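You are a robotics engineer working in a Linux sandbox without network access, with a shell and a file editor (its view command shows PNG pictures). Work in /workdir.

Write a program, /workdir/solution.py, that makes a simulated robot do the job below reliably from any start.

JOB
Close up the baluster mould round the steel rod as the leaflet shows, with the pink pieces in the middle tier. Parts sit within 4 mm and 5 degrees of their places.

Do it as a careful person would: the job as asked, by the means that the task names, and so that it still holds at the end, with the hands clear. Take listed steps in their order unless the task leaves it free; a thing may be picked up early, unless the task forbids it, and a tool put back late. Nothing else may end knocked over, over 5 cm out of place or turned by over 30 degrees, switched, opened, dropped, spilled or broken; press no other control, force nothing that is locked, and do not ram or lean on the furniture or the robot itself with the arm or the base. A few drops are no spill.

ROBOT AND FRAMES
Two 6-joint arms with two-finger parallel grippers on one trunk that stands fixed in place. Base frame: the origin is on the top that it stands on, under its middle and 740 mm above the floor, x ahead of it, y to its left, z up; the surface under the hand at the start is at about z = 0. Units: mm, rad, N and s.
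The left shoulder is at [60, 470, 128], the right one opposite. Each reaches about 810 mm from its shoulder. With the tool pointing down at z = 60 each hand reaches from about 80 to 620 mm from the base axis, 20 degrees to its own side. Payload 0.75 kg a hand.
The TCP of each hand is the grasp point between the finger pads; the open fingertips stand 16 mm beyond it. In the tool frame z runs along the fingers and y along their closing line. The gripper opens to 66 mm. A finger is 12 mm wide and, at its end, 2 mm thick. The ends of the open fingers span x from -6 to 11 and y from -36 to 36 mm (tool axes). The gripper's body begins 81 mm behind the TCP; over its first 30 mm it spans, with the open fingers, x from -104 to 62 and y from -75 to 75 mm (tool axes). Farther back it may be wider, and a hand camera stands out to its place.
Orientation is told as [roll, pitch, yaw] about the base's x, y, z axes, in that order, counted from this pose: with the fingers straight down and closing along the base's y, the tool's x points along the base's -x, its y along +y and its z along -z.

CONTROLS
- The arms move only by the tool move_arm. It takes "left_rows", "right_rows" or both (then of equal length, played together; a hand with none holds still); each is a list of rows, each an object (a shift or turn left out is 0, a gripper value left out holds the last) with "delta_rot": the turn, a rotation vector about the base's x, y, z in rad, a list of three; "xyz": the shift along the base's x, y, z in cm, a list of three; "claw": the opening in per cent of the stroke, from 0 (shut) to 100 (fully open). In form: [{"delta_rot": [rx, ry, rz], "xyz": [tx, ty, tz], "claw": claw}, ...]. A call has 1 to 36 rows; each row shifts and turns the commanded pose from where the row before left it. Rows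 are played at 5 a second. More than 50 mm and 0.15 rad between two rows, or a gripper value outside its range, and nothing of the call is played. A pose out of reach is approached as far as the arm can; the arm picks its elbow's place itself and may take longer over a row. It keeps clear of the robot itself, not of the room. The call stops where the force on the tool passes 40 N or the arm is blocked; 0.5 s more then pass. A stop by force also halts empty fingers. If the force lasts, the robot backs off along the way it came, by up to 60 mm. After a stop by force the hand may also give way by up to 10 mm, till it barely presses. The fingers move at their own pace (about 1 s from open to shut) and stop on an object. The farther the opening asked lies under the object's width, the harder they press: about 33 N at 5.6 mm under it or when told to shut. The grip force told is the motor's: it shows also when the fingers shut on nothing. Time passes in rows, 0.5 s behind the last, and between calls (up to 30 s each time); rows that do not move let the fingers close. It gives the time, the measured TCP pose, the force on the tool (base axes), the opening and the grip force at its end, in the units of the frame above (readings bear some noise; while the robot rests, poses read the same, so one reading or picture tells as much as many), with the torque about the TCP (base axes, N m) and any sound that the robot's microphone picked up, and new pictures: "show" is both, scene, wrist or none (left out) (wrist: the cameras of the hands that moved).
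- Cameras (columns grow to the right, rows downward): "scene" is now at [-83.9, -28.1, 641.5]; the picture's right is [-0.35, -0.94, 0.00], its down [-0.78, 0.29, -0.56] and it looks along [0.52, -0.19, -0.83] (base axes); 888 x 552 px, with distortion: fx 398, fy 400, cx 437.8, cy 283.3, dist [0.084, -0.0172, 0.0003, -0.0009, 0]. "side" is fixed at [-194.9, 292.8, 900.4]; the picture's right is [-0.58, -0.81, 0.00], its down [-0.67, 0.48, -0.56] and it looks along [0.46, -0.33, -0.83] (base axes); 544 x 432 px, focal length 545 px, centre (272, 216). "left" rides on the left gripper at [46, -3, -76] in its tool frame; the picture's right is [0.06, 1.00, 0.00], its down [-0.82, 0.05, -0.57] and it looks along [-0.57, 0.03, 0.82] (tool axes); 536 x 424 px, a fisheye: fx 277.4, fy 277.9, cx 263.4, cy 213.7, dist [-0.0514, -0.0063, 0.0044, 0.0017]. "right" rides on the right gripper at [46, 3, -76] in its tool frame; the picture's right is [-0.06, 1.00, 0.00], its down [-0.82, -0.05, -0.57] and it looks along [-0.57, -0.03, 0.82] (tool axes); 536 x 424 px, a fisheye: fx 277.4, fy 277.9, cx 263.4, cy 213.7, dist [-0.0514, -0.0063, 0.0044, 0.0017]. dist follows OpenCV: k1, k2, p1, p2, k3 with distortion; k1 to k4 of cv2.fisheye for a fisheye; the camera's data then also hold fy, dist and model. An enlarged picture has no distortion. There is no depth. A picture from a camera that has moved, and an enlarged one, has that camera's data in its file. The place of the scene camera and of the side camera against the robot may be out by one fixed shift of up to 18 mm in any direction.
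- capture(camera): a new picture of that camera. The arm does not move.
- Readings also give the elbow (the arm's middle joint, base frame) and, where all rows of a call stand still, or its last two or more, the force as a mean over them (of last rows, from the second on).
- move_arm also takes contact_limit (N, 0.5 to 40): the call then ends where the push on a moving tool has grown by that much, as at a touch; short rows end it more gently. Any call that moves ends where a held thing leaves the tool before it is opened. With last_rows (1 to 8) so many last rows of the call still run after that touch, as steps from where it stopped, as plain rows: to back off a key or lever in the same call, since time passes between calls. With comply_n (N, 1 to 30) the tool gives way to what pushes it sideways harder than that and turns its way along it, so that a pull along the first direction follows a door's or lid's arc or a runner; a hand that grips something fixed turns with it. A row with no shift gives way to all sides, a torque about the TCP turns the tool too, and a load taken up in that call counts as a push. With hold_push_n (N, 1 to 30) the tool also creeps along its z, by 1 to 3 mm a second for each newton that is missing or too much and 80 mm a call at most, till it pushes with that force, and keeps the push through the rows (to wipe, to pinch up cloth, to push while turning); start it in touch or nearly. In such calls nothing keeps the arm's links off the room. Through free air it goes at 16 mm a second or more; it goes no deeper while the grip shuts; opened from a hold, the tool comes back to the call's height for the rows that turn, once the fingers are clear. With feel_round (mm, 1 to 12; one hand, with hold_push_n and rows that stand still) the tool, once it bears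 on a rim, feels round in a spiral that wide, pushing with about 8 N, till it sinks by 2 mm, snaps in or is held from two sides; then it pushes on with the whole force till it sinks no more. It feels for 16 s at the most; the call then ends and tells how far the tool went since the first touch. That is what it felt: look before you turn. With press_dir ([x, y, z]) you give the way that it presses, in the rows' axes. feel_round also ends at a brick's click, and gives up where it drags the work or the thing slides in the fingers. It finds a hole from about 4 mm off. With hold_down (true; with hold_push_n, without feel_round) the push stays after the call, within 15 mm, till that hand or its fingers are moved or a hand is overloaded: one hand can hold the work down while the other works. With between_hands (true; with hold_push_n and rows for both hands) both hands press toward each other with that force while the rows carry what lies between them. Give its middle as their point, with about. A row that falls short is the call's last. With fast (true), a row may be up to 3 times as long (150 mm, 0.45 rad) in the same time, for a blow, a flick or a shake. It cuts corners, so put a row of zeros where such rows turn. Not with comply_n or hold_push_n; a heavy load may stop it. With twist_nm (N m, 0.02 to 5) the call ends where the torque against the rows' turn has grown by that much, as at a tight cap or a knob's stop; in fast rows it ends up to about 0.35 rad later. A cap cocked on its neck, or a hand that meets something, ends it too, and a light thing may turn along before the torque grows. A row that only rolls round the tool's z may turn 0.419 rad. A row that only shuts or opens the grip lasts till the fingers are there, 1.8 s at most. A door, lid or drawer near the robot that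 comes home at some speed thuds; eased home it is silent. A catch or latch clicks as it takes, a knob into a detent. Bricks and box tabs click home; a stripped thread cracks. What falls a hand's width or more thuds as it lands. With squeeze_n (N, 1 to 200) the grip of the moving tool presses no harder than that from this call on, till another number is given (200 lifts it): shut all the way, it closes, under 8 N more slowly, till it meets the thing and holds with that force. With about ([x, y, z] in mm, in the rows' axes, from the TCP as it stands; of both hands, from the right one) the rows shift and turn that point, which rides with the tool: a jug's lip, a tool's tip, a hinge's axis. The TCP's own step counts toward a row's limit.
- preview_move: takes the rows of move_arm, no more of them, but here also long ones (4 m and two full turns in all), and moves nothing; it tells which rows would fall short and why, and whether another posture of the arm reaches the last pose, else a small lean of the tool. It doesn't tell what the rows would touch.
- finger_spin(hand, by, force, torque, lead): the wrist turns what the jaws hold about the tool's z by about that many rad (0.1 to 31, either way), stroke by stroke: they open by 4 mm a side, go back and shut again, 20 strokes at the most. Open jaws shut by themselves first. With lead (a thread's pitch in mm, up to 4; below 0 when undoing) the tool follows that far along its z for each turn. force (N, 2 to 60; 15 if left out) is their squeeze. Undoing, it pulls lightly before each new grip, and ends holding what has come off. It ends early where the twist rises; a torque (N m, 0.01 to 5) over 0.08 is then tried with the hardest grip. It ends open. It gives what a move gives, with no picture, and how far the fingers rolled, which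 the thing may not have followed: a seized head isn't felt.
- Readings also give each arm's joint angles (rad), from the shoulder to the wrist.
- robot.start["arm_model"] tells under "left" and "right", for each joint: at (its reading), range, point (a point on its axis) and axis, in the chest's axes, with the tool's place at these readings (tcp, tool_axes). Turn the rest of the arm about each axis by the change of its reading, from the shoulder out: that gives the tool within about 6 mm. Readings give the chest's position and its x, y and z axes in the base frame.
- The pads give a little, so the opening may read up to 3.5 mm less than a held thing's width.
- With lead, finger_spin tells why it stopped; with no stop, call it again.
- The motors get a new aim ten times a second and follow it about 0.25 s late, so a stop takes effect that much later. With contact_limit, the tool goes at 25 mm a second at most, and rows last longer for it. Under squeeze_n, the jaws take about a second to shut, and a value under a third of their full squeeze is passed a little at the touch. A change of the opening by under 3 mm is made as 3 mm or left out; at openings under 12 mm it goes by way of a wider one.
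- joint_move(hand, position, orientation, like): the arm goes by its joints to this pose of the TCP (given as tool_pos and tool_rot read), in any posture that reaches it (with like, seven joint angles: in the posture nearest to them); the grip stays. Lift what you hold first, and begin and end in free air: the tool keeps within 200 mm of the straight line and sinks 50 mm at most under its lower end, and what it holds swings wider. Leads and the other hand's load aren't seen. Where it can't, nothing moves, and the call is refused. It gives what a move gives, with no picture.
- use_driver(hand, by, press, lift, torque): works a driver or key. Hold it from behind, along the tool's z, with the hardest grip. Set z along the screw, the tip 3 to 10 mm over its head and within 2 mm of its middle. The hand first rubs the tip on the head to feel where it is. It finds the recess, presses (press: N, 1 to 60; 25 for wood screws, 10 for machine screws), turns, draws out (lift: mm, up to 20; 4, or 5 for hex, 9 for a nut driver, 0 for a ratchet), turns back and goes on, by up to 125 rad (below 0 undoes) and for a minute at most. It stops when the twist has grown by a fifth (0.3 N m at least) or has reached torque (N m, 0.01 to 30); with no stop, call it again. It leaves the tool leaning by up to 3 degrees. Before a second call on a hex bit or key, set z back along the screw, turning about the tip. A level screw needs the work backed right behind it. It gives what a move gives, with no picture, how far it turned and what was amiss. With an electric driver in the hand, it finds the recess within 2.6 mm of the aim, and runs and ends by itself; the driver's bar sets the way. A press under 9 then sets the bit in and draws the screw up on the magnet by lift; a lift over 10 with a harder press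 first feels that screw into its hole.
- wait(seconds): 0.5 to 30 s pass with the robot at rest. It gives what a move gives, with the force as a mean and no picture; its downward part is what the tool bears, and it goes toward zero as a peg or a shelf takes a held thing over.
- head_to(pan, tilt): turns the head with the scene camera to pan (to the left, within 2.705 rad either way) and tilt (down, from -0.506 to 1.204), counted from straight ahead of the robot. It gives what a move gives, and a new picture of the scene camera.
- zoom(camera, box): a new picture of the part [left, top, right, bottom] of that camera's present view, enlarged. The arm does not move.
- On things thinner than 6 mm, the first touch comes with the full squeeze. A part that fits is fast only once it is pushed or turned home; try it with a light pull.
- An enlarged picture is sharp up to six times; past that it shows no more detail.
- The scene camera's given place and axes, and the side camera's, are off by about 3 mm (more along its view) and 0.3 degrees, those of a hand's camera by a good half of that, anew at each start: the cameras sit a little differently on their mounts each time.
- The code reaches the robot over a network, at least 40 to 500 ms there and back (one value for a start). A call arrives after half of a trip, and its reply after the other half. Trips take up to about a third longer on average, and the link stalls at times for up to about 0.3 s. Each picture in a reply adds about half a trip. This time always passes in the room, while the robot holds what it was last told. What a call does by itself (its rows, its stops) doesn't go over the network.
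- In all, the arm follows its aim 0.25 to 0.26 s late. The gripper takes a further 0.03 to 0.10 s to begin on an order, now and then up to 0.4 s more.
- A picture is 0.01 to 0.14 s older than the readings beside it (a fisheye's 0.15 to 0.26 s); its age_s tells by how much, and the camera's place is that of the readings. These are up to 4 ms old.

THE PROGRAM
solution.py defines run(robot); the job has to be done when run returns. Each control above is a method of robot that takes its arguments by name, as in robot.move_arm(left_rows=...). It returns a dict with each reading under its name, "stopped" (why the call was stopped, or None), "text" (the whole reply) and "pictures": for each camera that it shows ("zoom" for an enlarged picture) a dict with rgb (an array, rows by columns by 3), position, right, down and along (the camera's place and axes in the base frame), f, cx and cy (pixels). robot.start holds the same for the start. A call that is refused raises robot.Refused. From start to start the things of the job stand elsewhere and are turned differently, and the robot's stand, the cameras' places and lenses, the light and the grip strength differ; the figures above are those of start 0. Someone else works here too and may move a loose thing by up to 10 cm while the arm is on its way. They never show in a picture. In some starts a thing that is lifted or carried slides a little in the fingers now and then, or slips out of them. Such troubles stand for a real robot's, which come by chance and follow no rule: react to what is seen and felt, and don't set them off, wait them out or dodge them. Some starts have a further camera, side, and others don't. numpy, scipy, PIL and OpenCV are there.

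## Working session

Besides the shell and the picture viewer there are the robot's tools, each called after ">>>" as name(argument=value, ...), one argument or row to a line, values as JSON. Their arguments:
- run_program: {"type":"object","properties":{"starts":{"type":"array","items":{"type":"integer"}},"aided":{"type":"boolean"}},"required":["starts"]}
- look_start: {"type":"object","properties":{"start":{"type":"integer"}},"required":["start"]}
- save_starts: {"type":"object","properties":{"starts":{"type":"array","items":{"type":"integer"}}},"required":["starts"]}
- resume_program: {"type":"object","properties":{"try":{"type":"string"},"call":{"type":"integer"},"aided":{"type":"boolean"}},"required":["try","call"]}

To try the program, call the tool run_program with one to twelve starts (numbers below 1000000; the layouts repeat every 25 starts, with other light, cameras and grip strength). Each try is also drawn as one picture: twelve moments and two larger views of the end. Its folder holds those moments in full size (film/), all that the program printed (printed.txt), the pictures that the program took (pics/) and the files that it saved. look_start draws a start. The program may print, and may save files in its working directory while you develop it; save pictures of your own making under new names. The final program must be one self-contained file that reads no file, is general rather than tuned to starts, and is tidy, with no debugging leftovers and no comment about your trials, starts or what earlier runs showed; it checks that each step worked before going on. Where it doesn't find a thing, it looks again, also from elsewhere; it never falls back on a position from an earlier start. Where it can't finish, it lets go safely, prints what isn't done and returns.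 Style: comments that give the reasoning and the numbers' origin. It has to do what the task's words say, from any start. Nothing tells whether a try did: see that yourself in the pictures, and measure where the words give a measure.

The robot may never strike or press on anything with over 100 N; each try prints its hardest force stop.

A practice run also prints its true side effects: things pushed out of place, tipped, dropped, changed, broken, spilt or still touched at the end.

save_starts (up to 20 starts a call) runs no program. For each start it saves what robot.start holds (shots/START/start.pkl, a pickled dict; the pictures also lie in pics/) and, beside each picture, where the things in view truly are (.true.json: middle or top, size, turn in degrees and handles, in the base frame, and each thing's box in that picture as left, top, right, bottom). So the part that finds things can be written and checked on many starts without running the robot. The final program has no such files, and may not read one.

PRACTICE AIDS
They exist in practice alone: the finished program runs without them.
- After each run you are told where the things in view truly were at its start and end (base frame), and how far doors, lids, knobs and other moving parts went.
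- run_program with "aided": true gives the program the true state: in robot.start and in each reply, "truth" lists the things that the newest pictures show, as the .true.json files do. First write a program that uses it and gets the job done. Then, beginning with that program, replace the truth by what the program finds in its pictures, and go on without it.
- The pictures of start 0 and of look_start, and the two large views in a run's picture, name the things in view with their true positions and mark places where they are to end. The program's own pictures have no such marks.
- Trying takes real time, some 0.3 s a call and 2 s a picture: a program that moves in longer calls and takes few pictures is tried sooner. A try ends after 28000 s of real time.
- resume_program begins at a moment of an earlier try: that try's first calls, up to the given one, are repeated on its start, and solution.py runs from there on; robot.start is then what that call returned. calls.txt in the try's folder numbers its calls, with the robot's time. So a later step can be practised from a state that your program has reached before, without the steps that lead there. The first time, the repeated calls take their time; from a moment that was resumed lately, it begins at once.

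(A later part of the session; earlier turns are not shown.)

```bash
cd /workdir && sed -n 1640,2002p solution.py
```

```text
    # ------------------------------------------------------------------------- moving
    def travel(self, arm, goal, gap=None):
        points = hand_points(max(arm.opening, gap or 0), arm.load and arm.load.shape, arm.held)
        arm.sweep(route(arm, arm.q, goal, Room(self.besides(arm.load)), points), gap)

    def park(self, arm):
        if abs(arm.q - PARKED).max() > 0.15:
            self.travel(arm, PARKED)

    def pick(self, plan):
        """Close in on a part in three stages, with a look before each; then lift it and see how it sits."""
        arm, part, way = plan.arm, plan.part, plan.way
        part.T = plan.start
        self.head.face(part)
        self.travel(arm, arm.joints(part.T @ plan.grasp @ pose((0, 0, -STANDOFF))), way.gap)
        self.sight_loose(arm, part, True)
        poised = plan.grasp @ pose((0, 0, -32))
        for _ in range(3):
            arm.move(part.T @ poised, 2.5, tries=2)
            self.sight_loose(arm, part, False)
            if arm.miss(part.T @ poised)[0] < 6:  # the open fingers have 7 mm or more to spare on each side
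                break
        arm.move(part.T @ plan.grasp, 1.5, pace=10)
        self.sight_loose(arm, part, False)
        if arm.miss(part.T @ plan.grasp)[0] > 1.8:
            arm.move(part.T @ plan.grasp, 1.3)
        if arm.miss(part.T @ plan.grasp)[0] > 10:  # the pads, 12 mm wide, would only catch an edge
            raise Setback(f"the fingers don't get round the {part.name}")
        arm.take(plan)
        clear = part.bottom + way.lift
        for _ in range(3):  # further, if it slides down in the fingers meanwhile
            arm.move(shifted(arm.true, UP * (clear - part.bottom)), 6, pace=8)
            self.sight_held(arm, False)
            if part.bottom > clear - 18:
                return

    def set_down(self, arm, T):
        """Stand the held part on the table at this pose; by the readings alone if the cameras don't make it out."""
        self.travel(arm, arm.joints(shifted(T, UP * HANDLING[arm.load.shape].lift) @ inv(arm.held)))
        self.head.face(arm.load)
        with suppress(Setback):  # a stop means that it has touched down early
            for height, pace in ((8, 10), (-3, 3)):  # in the end the soft arm presses it down lightly
                with suppress(Setback):
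                    self.sight_held(arm, height > 0)
                if arm.load:
                    arm.follow(arm.line(shifted(T, UP * height) @ inv(arm.held), pace), learn=height > 0)
        if arm.load:
            arm.let_go()
            arm.draw_back()

    def put_away(self, plan):
        """Put a held part back, or on a free spot. The rod goes back in its holder only if it can't be laid flat."""
        arm, part, back = plan.arm, plan.part, plan.start
        room, eye = Room(self.besides(part)), self.head.last.eye
        spots = [pose(spot) @ heading @ plan.way.rest for spot in self.free_spots(part) for heading in turns(8)]
        for place in [back] * (part.shape is not ROD) + spots:
            for _, turn, _, _ in ways_to_put(arm, part.shape, plan.way, inv(arm.held), place, None, room, eye):
                return self.set_down(arm, place @ turn)
        for holder in self.others:
            if holder.shape is HOLDER and part.shape is ROD and abs(back[2, 2]) > 0.9:
                back = shifted(back, (holder.middle - apply(back, ROD.middle)) * [1, 1, 0])
        self.set_down(arm, back)

    def regroup(self, upset):
        """Get both hands out of the way, with whatever they hold, and see how things stand."""
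        for arm in self.arms:
            fingers = apply(arm.true, Hand(arm.opening).finger_points())
            if not arm.load and Room(self.things).gaps(fingers).min() < 15:
                with suppress(Setback):  # out of reach that way, the hand leaves upward
                    arm.draw_back()
            self.park(arm)
        self.take_stock(upset)

    # ------------------------------------------------------------------------- deciding
    def fittings(self, parts, step, things):
        return plans(self.arms, parts, HANDLING[step.shape], self.seat(step) @ poise(step), step, things,
                     self.head.last.eye, self.stack[-1:] if step.turn else ())

    def free_spots(self, part):
        """Places within the arms' easy reach that have room for a part; those on its way to the base first."""
        spots = np.array([(x, y, 0) for x in range(170, 500, 80) for y in range(-360, 361, 80)], float)
        spare = Room(self.besides(part)).gaps(spots + 10 * UP) - part.shape.reach
        detour = radius_of(spots - part.middle) + radius_of(spots - self.stack[0].middle)
        return [spots[k] for k in np.argsort(detour - 4 * spare.clip(None, 60)) if spare[k] > 15]

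    def moves(self, part, way, place):
        return plans(self.arms, [part], way, place @ way.rest, None, self.things, self.head.last.eye, [part])

    def shiftings(self, part, way, spot, step):
        """Plans to set a part down on a spot, such that it can be taken from there to its seat."""
        found = []
        for place in (pose(spot) @ heading for heading in turns(8)):
            moves = self.moves(part, way, place)
            landed = Part(part.name, part.shape, place @ (way.rest if way.lands is None else way.lands))
            onward = [plan.cost for plan in self.fittings([landed], step, self.besides(part))] if moves else []
            found += [plan._replace(cost=plan.cost + min(onward)) for plan in moves if onward]
        return found

    def options(self, step):
        """Lists of plans: straight to the seat, or by way of a free spot if a part lies awkwardly or has fallen."""
        parts = [part for part in self.loose if part.shape is step.shape]
        if not parts:
            raise Setback(f"the {step.name} isn't found")
        place = apply(self.seat(step), step.shape.middle)
        parts = [part for part in parts if norm(part.middle - place) < 45] or parts  # one that hangs in the seat first
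        yield self.fittings(parts, step, self.things)
        for part in parts:
            spots = self.free_spots(part)[:5]
            for spot in spots:
                for ways in (HANDLING, TURNING):
                    if step.shape in ways:
                        yield self.shiftings(part, ways[step.shape], spot, step)
            if step.shape in TURNING and all(radius_of(spot - part.middle) > 30 for spot in spots):
                # Too hemmed in to be turned: it is first lifted out as it lies.
                way = TURNING[step.shape]._replace(rest=shifted(part.T, -part.middle * [1, 1, 0]))
                for spot in spots:
                    yield [plan for heading in turns(8) for plan in self.moves(part, way, pose(spot) @ heading)]
        for part in parts:
            yield from self.clearings(part)

    def clearings(self, part):
        """Lists of plans that move a neighbour out of the way, nearest first. A finger needs up to 35 mm of room."""
        def gap(other):
            return Room([part]).gaps(apply(other.T, other.shape.points)).min()

        for other in sorted((other for other in self.loose if other is not part and gap(other) < 35), key=gap):
            later = next(step for step in self.steps_left + STEPS if step.shape is other.shape)
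            spots = [spot for spot in self.free_spots(other) if radius_of(spot - part.middle) > 170]
            for spot in spots[:3]:
                yield self.shiftings(other, HANDLING[other.shape], spot, later)

    def rehearse(self, plan):
        """How many of a plan's two legs, to the part and on into its seat, are clear and within the arm's reach."""
        arm, way, legs = plan.arm, plan.way, 0
        taken, put = plan.start @ plan.grasp, plan.seat @ plan.turn @ plan.grasp
        poses = (taken @ pose((0, 0, -STANDOFF)), taken @ pose((0, 0, 6)), shifted(taken, UP * way.lift),
                 arriving(put, plan.seat, plan.entry), shifted(put, -6 * UP))
        standoff, grasp, lifted, entry, seated = map(arm.joints, poses)
        with suppress(Setback):
            there = route(arm, arm.q, standoff, Room(self.things), hand_points(way.gap)) + [grasp, lifted]
            legs = int(arm.can_follow(there))
            if legs:
                loaded = hand_points(way.width[1], plan.part.shape, inv(plan.grasp))
                onward = route(arm, lifted, entry, Room(self.besides(plan.part)), loaded)
                legs += arm.can_follow(there + onward + [seated])
        return legs

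    def choose(self, step, failed):
        """The cheapest plan that can be done. One that is like a failed one costs more."""
        def cost(plan):
            return plan.cost + 0.6 * sum(old.arm is plan.arm and norm(between(old.grasp, plan.grasp)[3:]) < 0.5
                                         for old in failed)

        def hopeful(plan):
            return not any(arm is plan.arm and np.allclose(hand, plan.start @ plan.grasp) for arm, hand in barred)

        barred = []  # many plans share a grasp; one that can't be reached mustn't crowd out the rest
        for options in self.options(step):
            for plan in islice(filter(hopeful, sorted(options, key=cost)), 20):
                legs = self.rehearse(plan)
                if legs == 2:
                    return plan
                if legs == 0:
                    barred.append((plan.arm, plan.start @ plan.grasp))
        raise Setback(f"no arm can take the {step.name}")

    def attempt(self, failed):
        """The next step of the leaflet. After two setbacks with one grip the part is taken anew."""
        step, plan = self.steps_left[0], self.plan
        patience = 5 if step.shape is ROD else 2  # the rod is hard to put down
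        if plan and plan.arm.load and (sum(old is plan for old in failed) >= patience or plan.step not in (step, None)):
            self.put_away(plan)
            self.regroup(True)
        if not (plan and plan.arm.load):
            plan = self.plan = self.choose(step, [old for old in failed if old])
            for arm in self.arms:
                if arm is not plan.arm:
                    self.park(arm)
            self.pick(plan)
        if plan.step:
            Fitting(self, plan).carry_out()
        else:
            self.set_down(plan.arm, plan.seat @ plan.turn)
            self.regroup(True)
        self.plan = None

    def build(self):
        """Step by step, with a fresh look at everything after a setback, when a part has been moved, and at the end."""
        failed = []
        for _ in range(4 * len(STEPS)):
            try:
                if failed or not self.steps_left or not all(map(self.still_there, self.loose)):
                    self.regroup(bool(failed))
                if not self.steps_left:
                    return
                self.attempt(failed)
                failed = []
            except self.mishaps as why:
                print("setback:", why)
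                failed.append(self.plan)
                if len(failed) == 8:
                    return

    def wind_up(self):
        """Leave nothing in the fingers, and the hands clear."""
        for arm in self.arms:
            if arm.load:
                with suppress(*self.mishaps):
                    self.put_away(self.plan)
            with suppress(*self.mishaps):
                if arm.load:
                    arm.sink()
                    arm.let_go()
                    arm.draw_back()
                self.park(arm)


class Fitting:
    """Bringing a held part into its seat on the stack."""

    def __init__(self, job, plan):
        step = self.step = plan.step
        self.job, self.plan = job, plan
        self.arm, self.part, self.shape = plan.arm, plan.part, step.shape
        self.turn = poise(step) @ plan.turn
        built = list(zip(job.stack[2:], STEPS[1:]))
        level = max([done.height for _, done in built if done.height < step.height], default=0)
        self.under = [part for part, done in built if done.height == level]
        self.near = self.under + [part for part, done in built if done.height == step.height]
        self.marks = [part for part in job.stack[::-1] if part.shape in (BASE, FRAME) and part not in self.near]

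    def seat(self):
        """The seat on the parts below as they really lie: every fit has 1 mm of play each way."""
        base = self.job.stack[0].T
        below = [part.T for part in self.under] or [base]
        x, y, _ = np.mean([T[:3, 3] for T in below], 0)
        yaw = yaw_of(base) + np.mean([wrap(yaw_of(T) - yaw_of(base), np.pi) for T in below]) * (self.shape not in ROUND)
        return flat(x, y, self.step.height, yaw + self.step.turn)

    def hand(self, seat, shift):
        """The hand's pose that has the part at this shift from a seat."""
        return seat @ pose(shift) @ self.turn @ inv(self.arm.held)

    def foot(self):
        return apply(self.arm.held, corners(self.shape).mean(0))

    def misfit(self):
        return misfit(self.shape, self.arm.true @ self.arm.held, self.seat() @ self.turn)

    def look(self, rough=False):
        self.job.sight_held(self.arm, rough, self.near, self.marks)

    def hover(self):
        """Get the part just above its rim, near enough for the chamfers and the sway to catch it."""
        above = (0, 2 * (self.shape in (WHITE, PINK)), self.step.depth + 6)  # a half stays shy of its mate
        for _ in range(4):
            self.arm.move(self.hand(self.seat(), above), 1.8, pace=12, point=self.foot())
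            self.look()
            if self.arm.miss(self.hand(self.seat(), above), self.foot())[0] < 3:
                break

    def lower(self, sway):
        """Work the part down. The chamfers are too rough to steer it, but act as a ratchet while it circles.

        Each round aims only 4.5 mm below where the part is, which presses with some 3 N: more would twist it in
        the fingers and make the soft arm skid.
        """
        arm, depth, bias, stalls = self.arm, self.step.depth, np.zeros(3), 0
        while stalls < 2:
            _, low, high = self.misfit()
            height = (low + high) / 2
            inside = height < depth - 3.5
            seat = blend(self.seat(), self.job.seat(self.step), 0.5 * inside)
            level = -2.5 if inside else min(height - 4.5, depth - 2)
            arm.wriggle(self.hand(seat, bias + UP * level), sway * (0.6 if inside else 1), self.foot())
            there = apply(inv(seat) @ arm.true, self.foot()) - apply(self.turn, corners(self.shape).mean(0))
            if inside:
                return
            bias = np.clip(bias - 0.5 * there * [1, 1, 0], -2, 2)
            stalls += there[2] > height - 1

    def is_in(self):
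        """All corners are well past the chamfers, so that the part would slide home by itself."""
        tilt = tilt_of(inv(self.seat() @ self.turn) @ self.part.T)
        return self.misfit()[2] < max(3.5, self.step.depth - 10) and tilt < 3.5

    def true_up(self):
        """Draw the seated part square over the base: the play of the fits adds up, tier by tier, past the limits."""
        for _ in range(3):
            if share_of_limits(self.part, self.job.seat(self.step)) > 0.3:  # the cameras tell it to about 1 mm
                self.arm.move(self.hand(self.job.seat(self.step), UP * max(self.misfit()[1], 1)), 0.8, tries=1)
                self.look()

    def look_after(self):
        """Measure the part once it is let go. The rod may lean by 2 degrees against any side of its hole."""
        seat = self.part.T = self.seat() @ self.plan.turn
        play, leans = leeway(self.part, 1.3, 2, 1.2), [0]
        if self.shape is ROD:
            play, leans = leeway(self.part, (0.5, 0.5, 0.2), 0.4, 0), np.radians([0, -2, 2])
        guesses = [nudged(STILL, np.array([0, 0, 0, a, b, 0]), seat[:3, 3]) for a in leans for b in leans]
        self.job.sight_loose(self.arm, self.part, False, play, (self.near + self.marks)[:3], guesses)

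    def stand_rod(self):
        """Leaning into a corner, the rod's middle would be 4 mm off, so it is set up again till it stays upright."""
        for _ in range(5):
            if not self.arm.load:
                self.arm.take(self.plan)
                self.look()
            self.true_up()
            self.arm.let_go(20)
            self.look_after()
            if tilt_of(self.part.T) < 0.8:  # twice what the cameras are off by
                return

    def is_home(self):
        self.look_after()
        sideways, _, high = misfit(self.shape, self.part.T, self.seat() @ self.plan.turn)
        return sideways < 5 and high < 2.5 and tilt_of(self.part.T) < 3.5  # outside its fit it would lie 6 mm too high

    def carry_out(self):
        """Arrive, then lower the part with a sway that grows from 2 to 4 mm, from a fresh hover every second try."""
        job, arm, part = self.job, self.arm, self.part
        job.head.face(job.stack[0])
        job.travel(arm, arm.joints(self.hand(self.seat(), self.plan.entry)))
        self.look(rough=True)
        if arm.miss(self.hand(self.seat(), self.plan.entry), self.foot())[0] > (4 if part.shape in OVER_ROD else 12):
            arm.move(self.hand(self.seat(), self.plan.entry), 3, point=self.foot(), tries=2)
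        for attempt in range(8):
            if attempt % 2 == 0:
                self.hover()
            self.lower((1.5 if part.shape is ROD else 2) * (1 + 0.15 * attempt))
            self.look()
            if self.is_in():
                break
        else:
            self.hover()
            arm.move(self.hand(self.seat(), self.plan.entry), 8, pace=10, tries=1)
            raise Setback("it doesn't go into its seat")
        if part.shape is ROD:
            self.stand_rod()
        else:
            if part.shape in OVER_ROD:
                self.true_up()
            arm.let_go(5 if self.step.turn else 9)  # a finger stands between a near half and its mate
        arm.draw_back()
        if not self.is_home():
            raise Setback("it doesn't lie in its seat")
        job.seated(part)


def run(robot):
    job = Job(robot)
    try:
        job.survey()
        job.build()
    except job.mishaps as why:
        print("stopped:", why)
    job.wind_up()
    if job.steps_left:
        print("not done:", ", ".join(step.name for step in job.steps_left))
    else:
        print("the mould is closed")
```

>>> run_program(
  starts=[200,201,202,203,204,205,206,207,208,209,210,211],
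)

```text
start 200: the program ran to its end; ended at 1239 s after 611 calls; force stops 0; side effects: none; picture: runs/040_start200/film.png
truly, at the start (base frame, mm): steel rod middle [453.0, 178.0, 101.0], turned -101.0 degrees; white mould piece middle [126.0, -15.0, 25.0], turned -124.0 degrees; white mould piece middle [362.0, 252.0, 25.0], turned 79.0 degrees; blue frame middle [97.0, -261.0, 8.0], turned -132.0 degrees; pink mould piece middle [173.0, 273.0, 25.0], turned -91.0 degrees; pink mould piece middle [339.0, 100.0, 25.0], turned 127.0 degrees; blue frame middle [214.0, -545.0, 8.0], turned -95.0 degrees; white mould piece middle [227.0, 89.0, 25.0], turned -92.0 degrees; white mould piece middle [267.0, 248.0, 25.0], turned 95.0 degrees; green top plate middle [391.0, -278.0, 10.0], turned 15.0 degrees; pouring spout middle [346.0, -411.0, 19.0], turned 145.0 degrees; rod holder middle [453.0, 178.0, 18.0], turned -101.0 degrees; leaflet middle [615.0, -53.0, 133.0], turned -88.0 degrees
truly, at the end (base frame, mm): steel rod middle [270.0, -100.0, 105.0], turned -104.0 degrees; white mould piece middle [293.0, -99.0, 55.0], turned -90.0 degrees; white mould piece middle [249.0, -100.0, 55.0], turned 90.0 degrees; blue frame middle [270.0, -101.0, 130.0], turned 90.0 degrees; pink mould piece middle [293.0, -100.0, 105.0], turned -89.0 degrees; pink mould piece middle [249.0, -101.0, 105.0], turned 90.0 degrees; blue frame middle [271.0, -100.0, 80.0], turned -89.0 degrees; white mould piece middle [292.0, -100.0, 155.0], turned -89.0 degrees; white mould piece middle [248.0, -101.0, 155.0], turned 91.0 degrees; green top plate middle [269.0, -101.0, 182.0], turned 91.0 degrees; pouring spout middle [269.0, -100.0, 201.0],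 turned 176.0 degrees; rod holder middle [448.0, 181.0, 18.0], turned -101.0 degrees; drying plaster roundel middle [630.0, 450.0, 13.0], turned -90.0 degrees
setback: it left the fingers
setback: the right arm can't reach there
setback: the spout isn't where it should be
the mould is closed

start 201: the program ran to its end; ended at 1064 s after 511 calls; force stops 0; side effects: none; picture: runs/040_start201/film.png
truly, at the start (base frame, mm): steel rod middle [531.0, 145.0, 101.0], turned -71.0 degrees; white mould piece middle [168.0, 84.0, 25.0], turned -98.0 degrees; white mould piece middle [422.0, 208.0, 25.0], turned 91.0 degrees; blue frame middle [96.0, -181.0, 8.0], turned 99.0 degrees; pink mould piece middle [255.0, 258.0, 25.0], turned -73.0 degrees; pink mould piece middle [372.0, 75.0, 25.0], turned 127.0 degrees; blue frame middle [320.0, -508.0, 8.0], turned 53.0 degrees; white mould piece middle [245.0, 80.0, 25.0], turned -87.0 degrees; white mould piece middle [341.0, 251.0, 25.0], turned 94.0 degrees; green top plate middle [469.0, -285.0, 10.0], turned -94.0 degrees; pouring spout middle [554.0, -529.0, 19.0], turned -34.0 degrees; rod holder middle [531.0, 145.0, 18.0], turned -71.0 degrees; leaflet middle [647.0, -154.0, 133.0], turned -88.0 degrees
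truly, at the end (base frame, mm): steel rod middle [320.0, -100.0, 105.0], turned -105.0 degrees; white mould piece middle [342.0, -101.0, 155.0], turned -89.0 degrees; white mould piece middle [299.0, -100.0, 55.0], turned 90.0 degrees; blue frame middle [320.0, -101.0, 130.0], turned 91.0 degrees; pink mould piece middle [342.0, -101.0, 105.0], turned -89.0 degrees; pink mould piece middle [298.0, -101.0, 105.0], turned 91.0 degrees; blue frame middle [321.0, -100.0, 80.0], turned 91.0 degrees; white mould piece middle [343.0, -99.0, 55.0], turned -90.0 degrees; white mould piece middle [298.0, -102.0, 155.0], turned 91.0 degrees; green top plate middle [320.0, -101.0, 182.0], turned -89.0 degrees; pouring spout middle [320.0, -101.0, 201.0], turned 24.0 degrees
setback: the pink half isn't where it should be
the mould is closed

start 202: the program ran to its end; ended at 895 s after 505 calls; force stops 0; side effects: none; picture: runs/040_start202/film.png
truly, at the start (base frame, mm): steel rod middle [497.0, 216.0, 101.0], turned -53.0 degrees; white mould piece middle [135.0, 11.0, 25.0], turned -101.0 degrees; white mould piece middle [393.0, 199.0, 25.0], turned 95.0 degrees; blue frame middle [123.0, -159.0, 8.0], turned -65.0 degrees; pink mould piece middle [175.0, 170.0, 25.0], turned -121.0 degrees; pink mould piece middle [511.0, -27.0, 25.0], turned 83.0 degrees; blue frame middle [313.0, -425.0, 8.0], turned -143.0 degrees; white mould piece middle [272.0, 84.0, 25.0], turned -82.0 degrees; white mould piece middle [303.0, 260.0, 25.0], turned 95.0 degrees; green top plate middle [477.0, -232.0, 10.0], turned -97.0 degrees; pouring spout middle [602.0, -394.0, 19.0], turned -37.0 degrees; rod holder middle [497.0, 216.0, 18.0], turned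 -53.0 degrees; leaflet middle [660.0, -123.0, 133.0], turned -88.0 degrees
truly, at the end (base frame, mm): steel rod middle [320.0, -100.0, 105.0], turned -59.0 degrees; white mould piece middle [343.0, -100.0, 55.0], turned -90.0 degrees; white mould piece middle [299.0, -99.0, 55.0], turned 90.0 degrees; blue frame middle [321.0, -99.0, 80.0], turned -90.0 degrees; pink mould piece middle [343.0, -99.0, 105.0], turned -90.0 degrees; pink mould piece middle [298.0, -100.0, 105.0], turned 90.0 degrees; blue frame middle [320.0, -99.0, 130.0], turned 90.0 degrees; white mould piece middle [341.0, -100.0, 155.0], turned -89.0 degrees; white mould piece middle [297.0, -100.0, 155.0], turned 91.0 degrees; green top plate middle [318.0, -100.0, 182.0], turned -89.0 degrees; pouring spout middle [318.0, -100.0, 201.0], turned 25.0 degrees; rod holder middle [496.0, 216.0, 18.0], turned -53.0 degrees
setback: the white half isn't where it should be
the mould is closed

start 203: the program ran to its end; ended at 1126 s after 515 calls; force stops 0; side effects: none; picture: runs/040_start203/film.png
truly, at the start (base frame, mm): steel rod middle [508.0, 132.0, 101.0], turned -99.0 degrees; white mould piece middle [107.0, -35.0, 25.0], turned -117.0 degrees; white mould piece middle [404.0, 202.0, 25.0], turned 60.0 degrees; blue frame middle [128.0, -229.0, 8.0], turned -121.0 degrees; pink mould piece middle [113.0, 227.0, 25.0], turned -108.0 degrees; pink mould piece middle [352.0, 63.0, 25.0], turned 78.0 degrees; blue frame middle [371.0, -465.0, 8.0], turned -66.0 degrees; white mould piece middle [190.0, 89.0, 25.0], turned -105.0 degrees; white mould piece middle [309.0, 245.0, 25.0], turned 83.0 degrees; green top plate middle [459.0, -196.0, 10.0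], turned -103.0 degrees; pouring spout middle [612.0, -468.0, 19.0], turned -38.0 degrees; rod holder middle [508.0, 132.0, 18.0], turned -99.0 degrees; leaflet middle [664.0, -128.0, 133.0], turned -87.0 degrees
truly, at the end (base frame, mm): steel rod middle [317.0, -102.0, 105.0], turned -120.0 degrees; white mould piece middle [342.0, -100.0, 55.0], turned -90.0 degrees; white mould piece middle [299.0, -100.0, 55.0], turned 90.0 degrees; blue frame middle [320.0, -102.0, 130.0], turned -90.0 degrees; pink mould piece middle [299.0, -102.0, 105.0], turned 90.0 degrees; pink mould piece middle [343.0, -102.0, 105.0], turned -90.0 degrees; blue frame middle [321.0, -101.0, 80.0], turned -90.0 degrees; white mould piece middle [341.0, -102.0, 155.0], turned -90.0 degrees; white mould piece middle [297.0, -102.0, 155.0], turned 90.0 degrees; green top plate middle [319.0, -102.0, 182.0], turned -89.0 degrees; pouring spout middle [319.0, -101.0, 201.0], turned 49.0 degrees
the mould is closed

start 204: the program ran to its end; ended at 871 s after 522 calls; force stops 0; side effects: none; picture: runs/040_start204/film.png
truly, at the start (base frame, mm): steel rod middle [482.0, 307.0, 101.0], turned -88.0 degrees; white mould piece middle [157.0, 144.0, 25.0], turned -93.0 degrees; white mould piece middle [413.0, 363.0, 25.0], turned 89.0 degrees; blue frame middle [275.0, -183.0, 8.0], turned -15.0 degrees; pink mould piece middle [234.0, 323.0, 25.0], turned -101.0 degrees; pink mould piece middle [467.0, 159.0, 25.0], turned 101.0 degrees; blue frame middle [248.0, -396.0, 8.0], turned -161.0 degrees; white mould piece middle [289.0, 187.0, 25.0], turned -78.0 degrees; white mould piece middle [322.0, 360.0, 25.0], turned 79.0 degrees; green top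 plate middle [466.0, -203.0, 10.0], turned -93.0 degrees; pouring spout middle [473.0, -2.0, 19.0], turned -168.0 degrees; rod holder middle [482.0, 307.0, 18.0], turned -88.0 degrees; leaflet middle [646.0, 63.0, 133.0], turned -93.0 degrees
truly, at the end (base frame, mm): steel rod middle [320.0, 0.0, 105.0], turned -103.0 degrees; white mould piece middle [342.0, 0.0, 155.0], turned -90.0 degrees; white mould piece middle [299.0, -1.0, 55.0], turned 90.0 degrees; blue frame middle [322.0, 0.0, 80.0], turned -90.0 degrees; pink mould piece middle [344.0, 0.0, 105.0], turned -90.0 degrees; pink mould piece middle [299.0, 0.0, 105.0], turned 89.0 degrees; blue frame middle [321.0, 0.0, 130.0], turned 90.0 degrees; white mould piece middle [343.0, -1.0, 55.0], turned -90.0 degrees; white mould piece middle [298.0, 0.0, 155.0], turned 90.0 degrees; green top plate middle [320.0, 0.0, 182.0], turned -90.0 degrees; pouring spout middle [319.0, 1.0, 201.0], turned -169.0 degrees; rod holder middle [481.0, 307.0, 18.0], turned -88.0 degrees
the mould is closed

start 205: the program ran to its end; ended at 825 s after 495 calls; force stops 0; side effects: none; picture: runs/040_start205/film.png
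truly, at the start (base frame, mm): steel rod middle [500.0, 258.0, 101.0], turned -68.0 degrees; white mould piece middle [166.0, 153.0, 25.0], turned -102.0 degrees; white mould piece middle [398.0, 342.0, 25.0], turned 78.0 degrees; blue frame middle [488.0, -39.0, 8.0], turned 89.0 degrees; pink mould piece middle [173.0, 302.0, 25.0], turned -101.0 degrees; pink mould piece middle [449.0, 146.0, 25.0], turned 89.0 degrees; blue frame middle [260.0, -379.0, 8.0], turned -90.0 degrees; white mould piece middle [322.0, 202.0, 25.0], turned -88.0 degrees; white mould piece middle [316.0, 377.0, 25.0], turned 100.0 degrees; green top plate middle [447.0, -276.0, 10.0], turned -31.0 degrees; pouring spout middle [429.0, -415.0, 19.0], turned -145.0 degrees; rod holder middle [500.0, 258.0, 18.0], turned -68.0 degrees; leaflet middle [662.0, 49.0, 133.0], turned -89.0 degrees
truly, at the end (base frame, mm): steel rod middle [320.0, 0.0, 105.0], turned -105.0 degrees; white mould piece middle [344.0, 0.0, 155.0], turned -90.0 degrees; white mould piece middle [298.0, 0.0, 55.0], turned 90.0 degrees; blue frame middle [321.0, 0.0, 80.0], turned 90.0 degrees; pink mould piece middle [299.0, 0.0, 105.0], turned 91.0 degrees; pink mould piece middle [343.0, 0.0, 105.0], turned -89.0 degrees; blue frame middle [322.0, 0.0, 130.0], turned -89.0 degrees; white mould piece middle [342.0, 0.0, 55.0], turned -90.0 degrees; white mould piece middle [300.0, 0.0, 155.0], turned 90.0 degrees; green top plate middle [321.0, 0.0, 182.0], turned -90.0 degrees; pouring spout middle [320.0, 0.0, 201.0], turned -174.0 degrees; rod holder middle [501.0, 258.0, 18.0], turned -68.0 degrees
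the mould is closed

start 206: the program ran to its end; ended at 830 s after 493 calls; force stops 0; side effects: none; picture: runs/040_start206/film.png
truly, at the start (base frame, mm): steel rod middle [504.0, 141.0, 101.0], turned -100.0 degrees; white mould piece middle [186.0, -25.0, 25.0], turned -86.0 degrees; white mould piece middle [398.0, 254.0, 25.0], turned 113.0 degrees; blue frame middle [97.0, -212.0, 8.0], turned -66.0 degrees; pink mould piece middle [116.0, 159.0, 25.0], turned -107.0 degrees; pink mould piece middle [509.0, 15.0, 25.0], turned 99.0 degrees; blue frame middle [246.0, -441.0, 8.0], turned -175.0 degrees; white mould piece middle [259.0, 103.0, 25.0], turned -117.0 degrees; white mould piece middle [316.0, 254.0, 25.0], turned 87.0 degrees; green top plate middle [436.0, -271.0, 10.0], turned -175.0 degrees; pouring spout middle [362.0, -555.0, 19.0], turned 155.0 degrees; rod holder middle [504.0, 141.0, 18.0], turned -100.0 degrees; leaflet middle [663.0, -11.0, 133.0], turned -90.0 degrees
truly, at the end (base frame, mm): steel rod middle [320.0, -100.0, 105.0], turned -134.0 degrees; white mould piece middle [343.0, -100.0, 55.0], turned -90.0 degrees; white mould piece middle [298.0, -102.0, 155.0], turned 91.0 degrees; blue frame middle [321.0, -101.0, 130.0], turned -90.0 degrees; pink mould piece middle [343.0, -100.0, 105.0], turned -89.0 degrees; pink mould piece middle [298.0, -101.0, 105.0], turned 91.0 degrees; blue frame middle [320.0, -100.0, 80.0], turned 90.0 degrees; white mould piece middle [342.0, -101.0, 155.0], turned -89.0 degrees; white mould piece middle [299.0, -101.0, 55.0], turned 90.0 degrees; green top plate middle [320.0, -102.0, 182.0], turned -89.0 degrees; pouring spout middle [320.0, -102.0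, 201.0], turned 156.0 degrees
the mould is closed

start 207: the program ran to its end; ended at 938 s after 532 calls; force stops 0; side effects: none; picture: runs/040_start207/film.png
truly, at the start (base frame, mm): steel rod middle [515.0, 188.0, 101.0], turned -113.0 degrees; white mould piece middle [186.0, 6.0, 25.0], turned -97.0 degrees; white mould piece middle [419.0, 203.0, 25.0], turned 95.0 degrees; blue frame middle [93.0, -231.0, 8.0], turned -70.0 degrees; pink mould piece middle [113.0, 232.0, 25.0], turned -77.0 degrees; pink mould piece middle [391.0, 74.0, 25.0], turned 97.0 degrees; blue frame middle [257.0, -457.0, 8.0], turned 121.0 degrees; white mould piece middle [307.0, 94.0, 25.0], turned -66.0 degrees; white mould piece middle [310.0, 242.0, 25.0], turned 91.0 degrees; green top plate middle [550.0, -457.0, 10.0], turned 179.0 degrees; pouring spout middle [397.0, -595.0, 19.0], turned 123.0 degrees; rod holder middle [515.0, 188.0, 18.0], turned -113.0 degrees; leaflet middle [623.0, -91.0, 133.0], turned -95.0 degrees
truly, at the end (base frame, mm): steel rod middle [320.0, -103.0, 105.0], turned -122.0 degrees; white mould piece middle [343.0, -100.0, 55.0], turned -90.0 degrees; white mould piece middle [299.0, -100.0, 55.0], turned 90.0 degrees; blue frame middle [321.0, -100.0, 130.0], turned -90.0 degrees; pink mould piece middle [343.0, -99.0, 105.0], turned -90.0 degrees; pink mould piece middle [299.0, -99.0, 105.0], turned 90.0 degrees; blue frame middle [321.0, -100.0, 80.0], turned 90.0 degrees; white mould piece middle [342.0, -101.0, 155.0], turned -90.0 degrees; white mould piece middle [299.0, -101.0, 155.0], turned 90.0 degrees; green top plate middle [320.0, -101.0, 182.0], turned -90.0 degrees; pouring spout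 middle [319.0, -102.0, 201.0], turned 152.0 degrees; rod holder middle [514.0, 189.0, 18.0], turned -113.0 degrees
setback: the white half isn't where it should be
the mould is closed

start 208: the program ran to its end; ended at 753 s after 482 calls; force stops 0; side effects: none; picture: runs/040_start208/film.png
truly, at the start (base frame, mm): steel rod middle [471.0, 232.0, 101.0], turned -84.0 degrees; white mould piece middle [204.0, 191.0, 25.0], turned -113.0 degrees; white mould piece middle [408.0, 412.0, 25.0], turned 84.0 degrees; blue frame middle [134.0, -58.0, 8.0], turned -85.0 degrees; pink mould piece middle [230.0, 382.0, 25.0], turned -93.0 degrees; pink mould piece middle [442.0, 122.0, 25.0], turned 111.0 degrees; blue frame middle [196.0, -329.0, 8.0], turned 49.0 degrees; white mould piece middle [306.0, 241.0, 25.0], turned -82.0 degrees; white mould piece middle [315.0, 426.0, 25.0], turned 79.0 degrees; green top plate middle [492.0, -169.0, 10.0], turned -101.0 degrees; pouring spout middle [454.0, -388.0, 19.0], turned -28.0 degrees; rod holder middle [471.0, 232.0, 18.0], turned -84.0 degrees; leaflet middle [656.0, 157.0, 133.0], turned -91.0 degrees
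truly, at the end (base frame, mm): steel rod middle [320.0, 50.0, 105.0], turned -103.0 degrees; white mould piece middle [344.0, 49.0, 155.0], turned -90.0 degrees; white mould piece middle [299.0, 50.0, 55.0], turned 90.0 degrees; blue frame middle [322.0, 50.0, 80.0], turned -90.0 degrees; pink mould piece middle [344.0, 49.0, 105.0], turned -90.0 degrees; pink mould piece middle [300.0, 49.0, 105.0], turned 90.0 degrees; blue frame middle [321.0, 49.0, 130.0], turned -90.0 degrees; white mould piece middle [343.0, 50.0, 55.0], turned -90.0 degrees; white mould piece middle [300.0, 49.0, 155.0], turned 90.0 degrees; green top plate middle [321.0, 49.0, 182.0], turned -90.0 degrees; pouring spout middle [321.0, 50.0, 201.0], turned -56.0 degrees; rod holder middle [472.0, 231.0, 18.0], turned -84.0 degrees
the mould is closed

start 209: the program ran to its end; ended at 908 s after 534 calls; force stops 0; side effects: none; picture: runs/040_start209/film.png
truly, at the start (base frame, mm): steel rod middle [548.0, 171.0, 101.0], turned -77.0 degrees; white mould piece middle [140.0, 17.0, 25.0], turned -122.0 degrees; white mould piece middle [427.0, 197.0, 25.0], turned 89.0 degrees; blue frame middle [129.0, -151.0, 8.0], turned 18.0 degrees; pink mould piece middle [109.0, 208.0, 25.0], turned -82.0 degrees; pink mould piece middle [454.0, -3.0, 25.0], turned 118.0 degrees; blue frame middle [264.0, -339.0, 8.0], turned -156.0 degrees; white mould piece middle [255.0, 111.0, 25.0], turned -89.0 degrees; white mould piece middle [302.0, 237.0, 25.0], turned 100.0 degrees; green top plate middle [458.0, -303.0, 10.0], turned -90.0 degrees; pouring spout middle [526.0, -563.0, 19.0], turned 113.0 degrees; rod holder middle [548.0, 171.0, 18.0], turned -77.0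 degrees; leaflet middle [658.0, -173.0, 133.0], turned -92.0 degrees
truly, at the end (base frame, mm): steel rod middle [320.0, -100.0, 105.0], turned -105.0 degrees; white mould piece middle [342.0, -101.0, 155.0], turned -90.0 degrees; white mould piece middle [299.0, -101.0, 55.0], turned 90.0 degrees; blue frame middle [320.0, -102.0, 130.0], turned 90.0 degrees; pink mould piece middle [343.0, -102.0, 105.0], turned -90.0 degrees; pink mould piece middle [299.0, -102.0, 105.0], turned 90.0 degrees; blue frame middle [321.0, -101.0, 80.0], turned 90.0 degrees; white mould piece middle [343.0, -101.0, 55.0], turned -90.0 degrees; white mould piece middle [299.0, -101.0, 155.0], turned 90.0 degrees; green top plate middle [320.0, -101.0, 182.0], turned -90.0 degrees; pouring spout middle [319.0, -101.0, 201.0], turned 144.0 degrees
setback: the white half isn't where it should be
the mould is closed

start 210: the program ran to its end; ended at 909 s after 525 calls; force stops 0; side effects: none; picture: runs/040_start210/film.png
truly, at the start (base frame, mm): steel rod middle [439.0, 188.0, 101.0], turned -91.0 degrees; white mould piece middle [133.0, 75.0, 25.0], turned -88.0 degrees; white mould piece middle [359.0, 273.0, 25.0], turned 98.0 degrees; blue frame middle [86.0, -218.0, 8.0], turned 79.0 degrees; pink mould piece middle [150.0, 246.0, 25.0], turned -106.0 degrees; pink mould piece middle [421.0, 67.0, 25.0], turned 71.0 degrees; blue frame middle [546.0, -417.0, 8.0], turned -66.0 degrees; white mould piece middle [239.0, 145.0, 25.0], turned -99.0 degrees; white mould piece middle [260.0, 313.0, 25.0], turned 87.0 degrees; green top plate middle [384.0, -251.0, 10.0], turned -85.0 degrees; pouring spout middle [347.0, -506.0, 19.0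], turned -47.0 degrees; rod holder middle [439.0, 188.0, 18.0], turned -91.0 degrees; leaflet middle [600.0, -54.0, 133.0], turned -88.0 degrees
truly, at the end (base frame, mm): steel rod middle [270.0, -50.0, 105.0], turned -104.0 degrees; white mould piece middle [293.0, -50.0, 55.0], turned -90.0 degrees; white mould piece middle [249.0, -51.0, 55.0], turned 90.0 degrees; blue frame middle [271.0, -50.0, 80.0], turned 91.0 degrees; pink mould piece middle [293.0, -50.0, 105.0], turned -89.0 degrees; pink mould piece middle [249.0, -51.0, 105.0], turned 91.0 degrees; blue frame middle [272.0, -51.0, 130.0], turned -89.0 degrees; white mould piece middle [293.0, -51.0, 155.0], turned -89.0 degrees; white mould piece middle [249.0, -52.0, 155.0], turned 91.0 degrees; green top plate middle [271.0, -52.0, 182.0], turned -89.0 degrees; pouring spout middle [270.0, -51.0, 201.0], turned -45.0 degrees; rod holder middle [440.0, 187.0, 18.0], turned -91.0 degrees; drying plaster roundel middle [630.0, 500.0, 13.0], turned -90.0 degrees
the mould is closed

start 211: the program ran to its end; ended at 888 s after 527 calls; force stops 0; side effects: none; picture: runs/040_start211/film.png
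truly, at the start (base frame, mm): steel rod middle [541.0, 308.0, 101.0], turned -71.0 degrees; white mould piece middle [178.0, 94.0, 25.0], turned -113.0 degrees; white mould piece middle [408.0, 321.0, 25.0], turned 102.0 degrees; blue frame middle [158.0, -98.0, 8.0], turned -88.0 degrees; pink mould piece middle [148.0, 242.0, 25.0], turned -55.0 degrees; pink mould piece middle [457.0, 196.0, 25.0], turned 117.0 degrees; blue frame middle [233.0, -320.0, 8.0], turned 35.0 degrees; white mould piece middle [307.0, 203.0, 25.0], turned -76.0 degrees; white mould piece middle [313.0, 343.0, 25.0], turned 95.0 degrees; green top plate middle [437.0, -190.0, 10.0], turned 107.0 degrees; pouring spout middle [589.0, -347.0, 19.0], turned -180.0 degrees; rod holder middle [541.0, 308.0, 18.0], turned -71.0 degrees; leaflet middle [657.0, 39.0, 133.0], turned -91.0 degrees
truly, at the end (base frame, mm): steel rod middle [320.0, 0.0, 105.0], turned -101.0 degrees; white mould piece middle [343.0, 0.0, 55.0], turned -90.0 degrees; white mould piece middle [299.0, 0.0, 55.0], turned 90.0 degrees; blue frame middle [320.0, -1.0, 130.0], turned -90.0 degrees; pink mould piece middle [343.0, -1.0, 105.0], turned -89.0 degrees; pink mould piece middle [299.0, -1.0, 105.0], turned 90.0 degrees; blue frame middle [321.0, -1.0, 80.0], turned -90.0 degrees; white mould piece middle [343.0, 0.0, 155.0], turned -90.0 degrees; white mould piece middle [299.0, 0.0, 155.0], turned 90.0 degrees; green top plate middle [320.0, 0.0, 182.0], turned 90.0 degrees; pouring spout middle [320.0, 0.0, 201.0], turned -119.0 degrees; rod holder middle [539.0, 308.0, 18.0], turned -71.0 degrees
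the mould is closed
```

```bash
cd /workdir && ls runs/040_start203 && ls runs/040_start203/film && ls runs/040_start203/pics | wc -l && ls runs/040_start203/pics | head -20 && sed -n 1,90p runs/040_start203/calls.txt | cut -c1-170; cat dev/replay.txt | head -60
```

```text
calls.txt
film
film.png
pics
printed.txt
solution.py
00_0s.png
01_29s.png
02_71s.png
03_134s.png
04_197s.png
05_279s.png
06_397s.png
07_562s.png
08_736s.png
09_908s.png
10_1065s.png
11_1126s.png
566
000_left.json
000_left.png
000_right.json
000_right.png
000_scene.json
000_scene.png
000_side.json
000_side.png
005_scene.json
005_scene.png
006_zoom.json
006_zoom.png
007_scene.json
007_scene.png
008_zoom.json
008_zoom.png
009_zoom.json
009_zoom.png
010_zoom.json
010_zoom.png
1 7.2 s move_arm
2 14.0 s move_arm
3 14.4 s capture
4 15.2 s zoom
5 17.2 s capture
6 18.0 s zoom
7 19.8 s zoom
8 20.8 s zoom
9 21.8 s zoom
10 22.8 s zoom
11 24.1 s zoom
12 25.3 s zoom
13 26.4 s zoom
14 27.4 s zoom
15 28.5 s zoom
16 29.6 s zoom
17 30.5 s zoom
18 31.2 s zoom
19 31.9 s zoom
20 32.6 s zoom
21 33.4 s zoom
22 34.2 s zoom
23 34.9 s zoom
24 35.7 s zoom
25 36.4 s zoom
26 37.1 s zoom
27 37.7 s zoom
28 44.1 s preview_move
29 44.6 s preview_move
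30 51.3 s move_arm
31 52.4 s move_arm
32 53.1 s zoom
33 57.4 s move_arm
34 58.5 s move_arm
35 59.2 s zoom
36 61.9 s move_arm
37 63.7 s move_arm
38 64.8 s move_arm
39 65.4 s zoom
40 67.5 s move_arm
41 70.7 s move_arm
42 72.7 s move_arm
43 73.8 s move_arm
44 74.5 s zoom
45 81.3 s move_arm
46 82.4 s move_arm
47 83.2 s zoom
48 88.7 s move_arm
49 90.5 s move_arm
50 91.7 s move_arm
51 92.3 s zoom
52 100.7 s move_arm
53 106.1 s move_arm
54 111.2 s move_arm
55 112.3 s move_arm
56 113.0 s zoom
57 117.5 s move_arm
58 119.2 s move_arm
59 120.4 s move_arm
60 121.1 s zoom
61 125.5 s move_arm
62 126.6 s move_arm
63 127.3 s zoom
64 128.8 s zoom
65 129.5 s zoom
66 130.3 s zoom
67 131.0 s zoom
68 131.7 s zoom
69 132.4 s zoom
70 133.1 s zoom
71 133.8 s zoom
72 134.5 s zoom
73 135.2 s zoom
74 137.0 s preview_move
75 141.3 s preview_move
76 149.8 s move_arm
77 151.4 s move_arm
78 152.5 s move_arm
79 153.2 s zoom
80 157.8 s move_arm
81 159.5 s move_arm
82 160.7 s move_arm
83 161.4 s zoom
84 164.3 s move_arm
85 166.0 s move_arm
86 167.2 s move_arm
87 167.8 s zoom
88 169.9 s move_arm
89 172.7 s move_arm
90 173.9 s move_arm
# replay(run, first call): a robot that gives the recorded replies; state(run, cp): the job at a checkpoint
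exec(open('/workdir/dev/idlib.txt').read())
import os,gzip
def pictures(run):
    R={r[0]:r for r in recs(run+'/rec.pkl')}; files=sorted((f[:-4] for f in glob.glob(run+'/pics/*.png') if not os.path.basename(f).startswith('000')),key=lambda f:int(os.path.basename(f).split('_')[0]))
    P={}
    for l in open(run+'/calls.txt'):
        k,name=int(l.split()[0]),l.split()[3]
        if name in('zoom','capture','head_to') or (k in R and R[k][2].get('show')): P[k]=files.pop(0) if files else None
    return R,P
class Replay:
    Refused=RuntimeError
    def __init__(s,run,k):
        s.R,s.P=pictures(run); s.k=k; pic=lambda n:load(f'{run}/pics/000_{n}')
        s.start=dict(FakeRobot(int(run.split('start')[1])%25).start)
    def __getattr__(s,name):
        def f(**a):
            s.k+=1; rep=dict(s.R[s.k][3]) if s.k in s.R else {}
            if s.k in s.P: rep['pictures']={s.P[s.k].split('_')[-1]:load(s.P[s.k])}
            return rep
        return f
def state(run,cp,hooks='/workdir/dev/hooks.py'):
    run=glob.glob('/workdir/runs/'+run)[0]; os.makedirs('/tmp/rp',exist_ok=True); os.chdir('/tmp/rp')
    if 'restore' not in globals(): exec(open(hooks).read(),globals())
    job,extra=restore(Replay(run,cp),f'{run}/cp{cp:04d}.gz')
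    if extra:
        part=job.loose[extra['part']]; plan=Plan(0,job.arms[extra['arm']],part,HANDLING[part.shape],*extra['rest'],job.steps_left[0]); return job,plan
    return job,None
```

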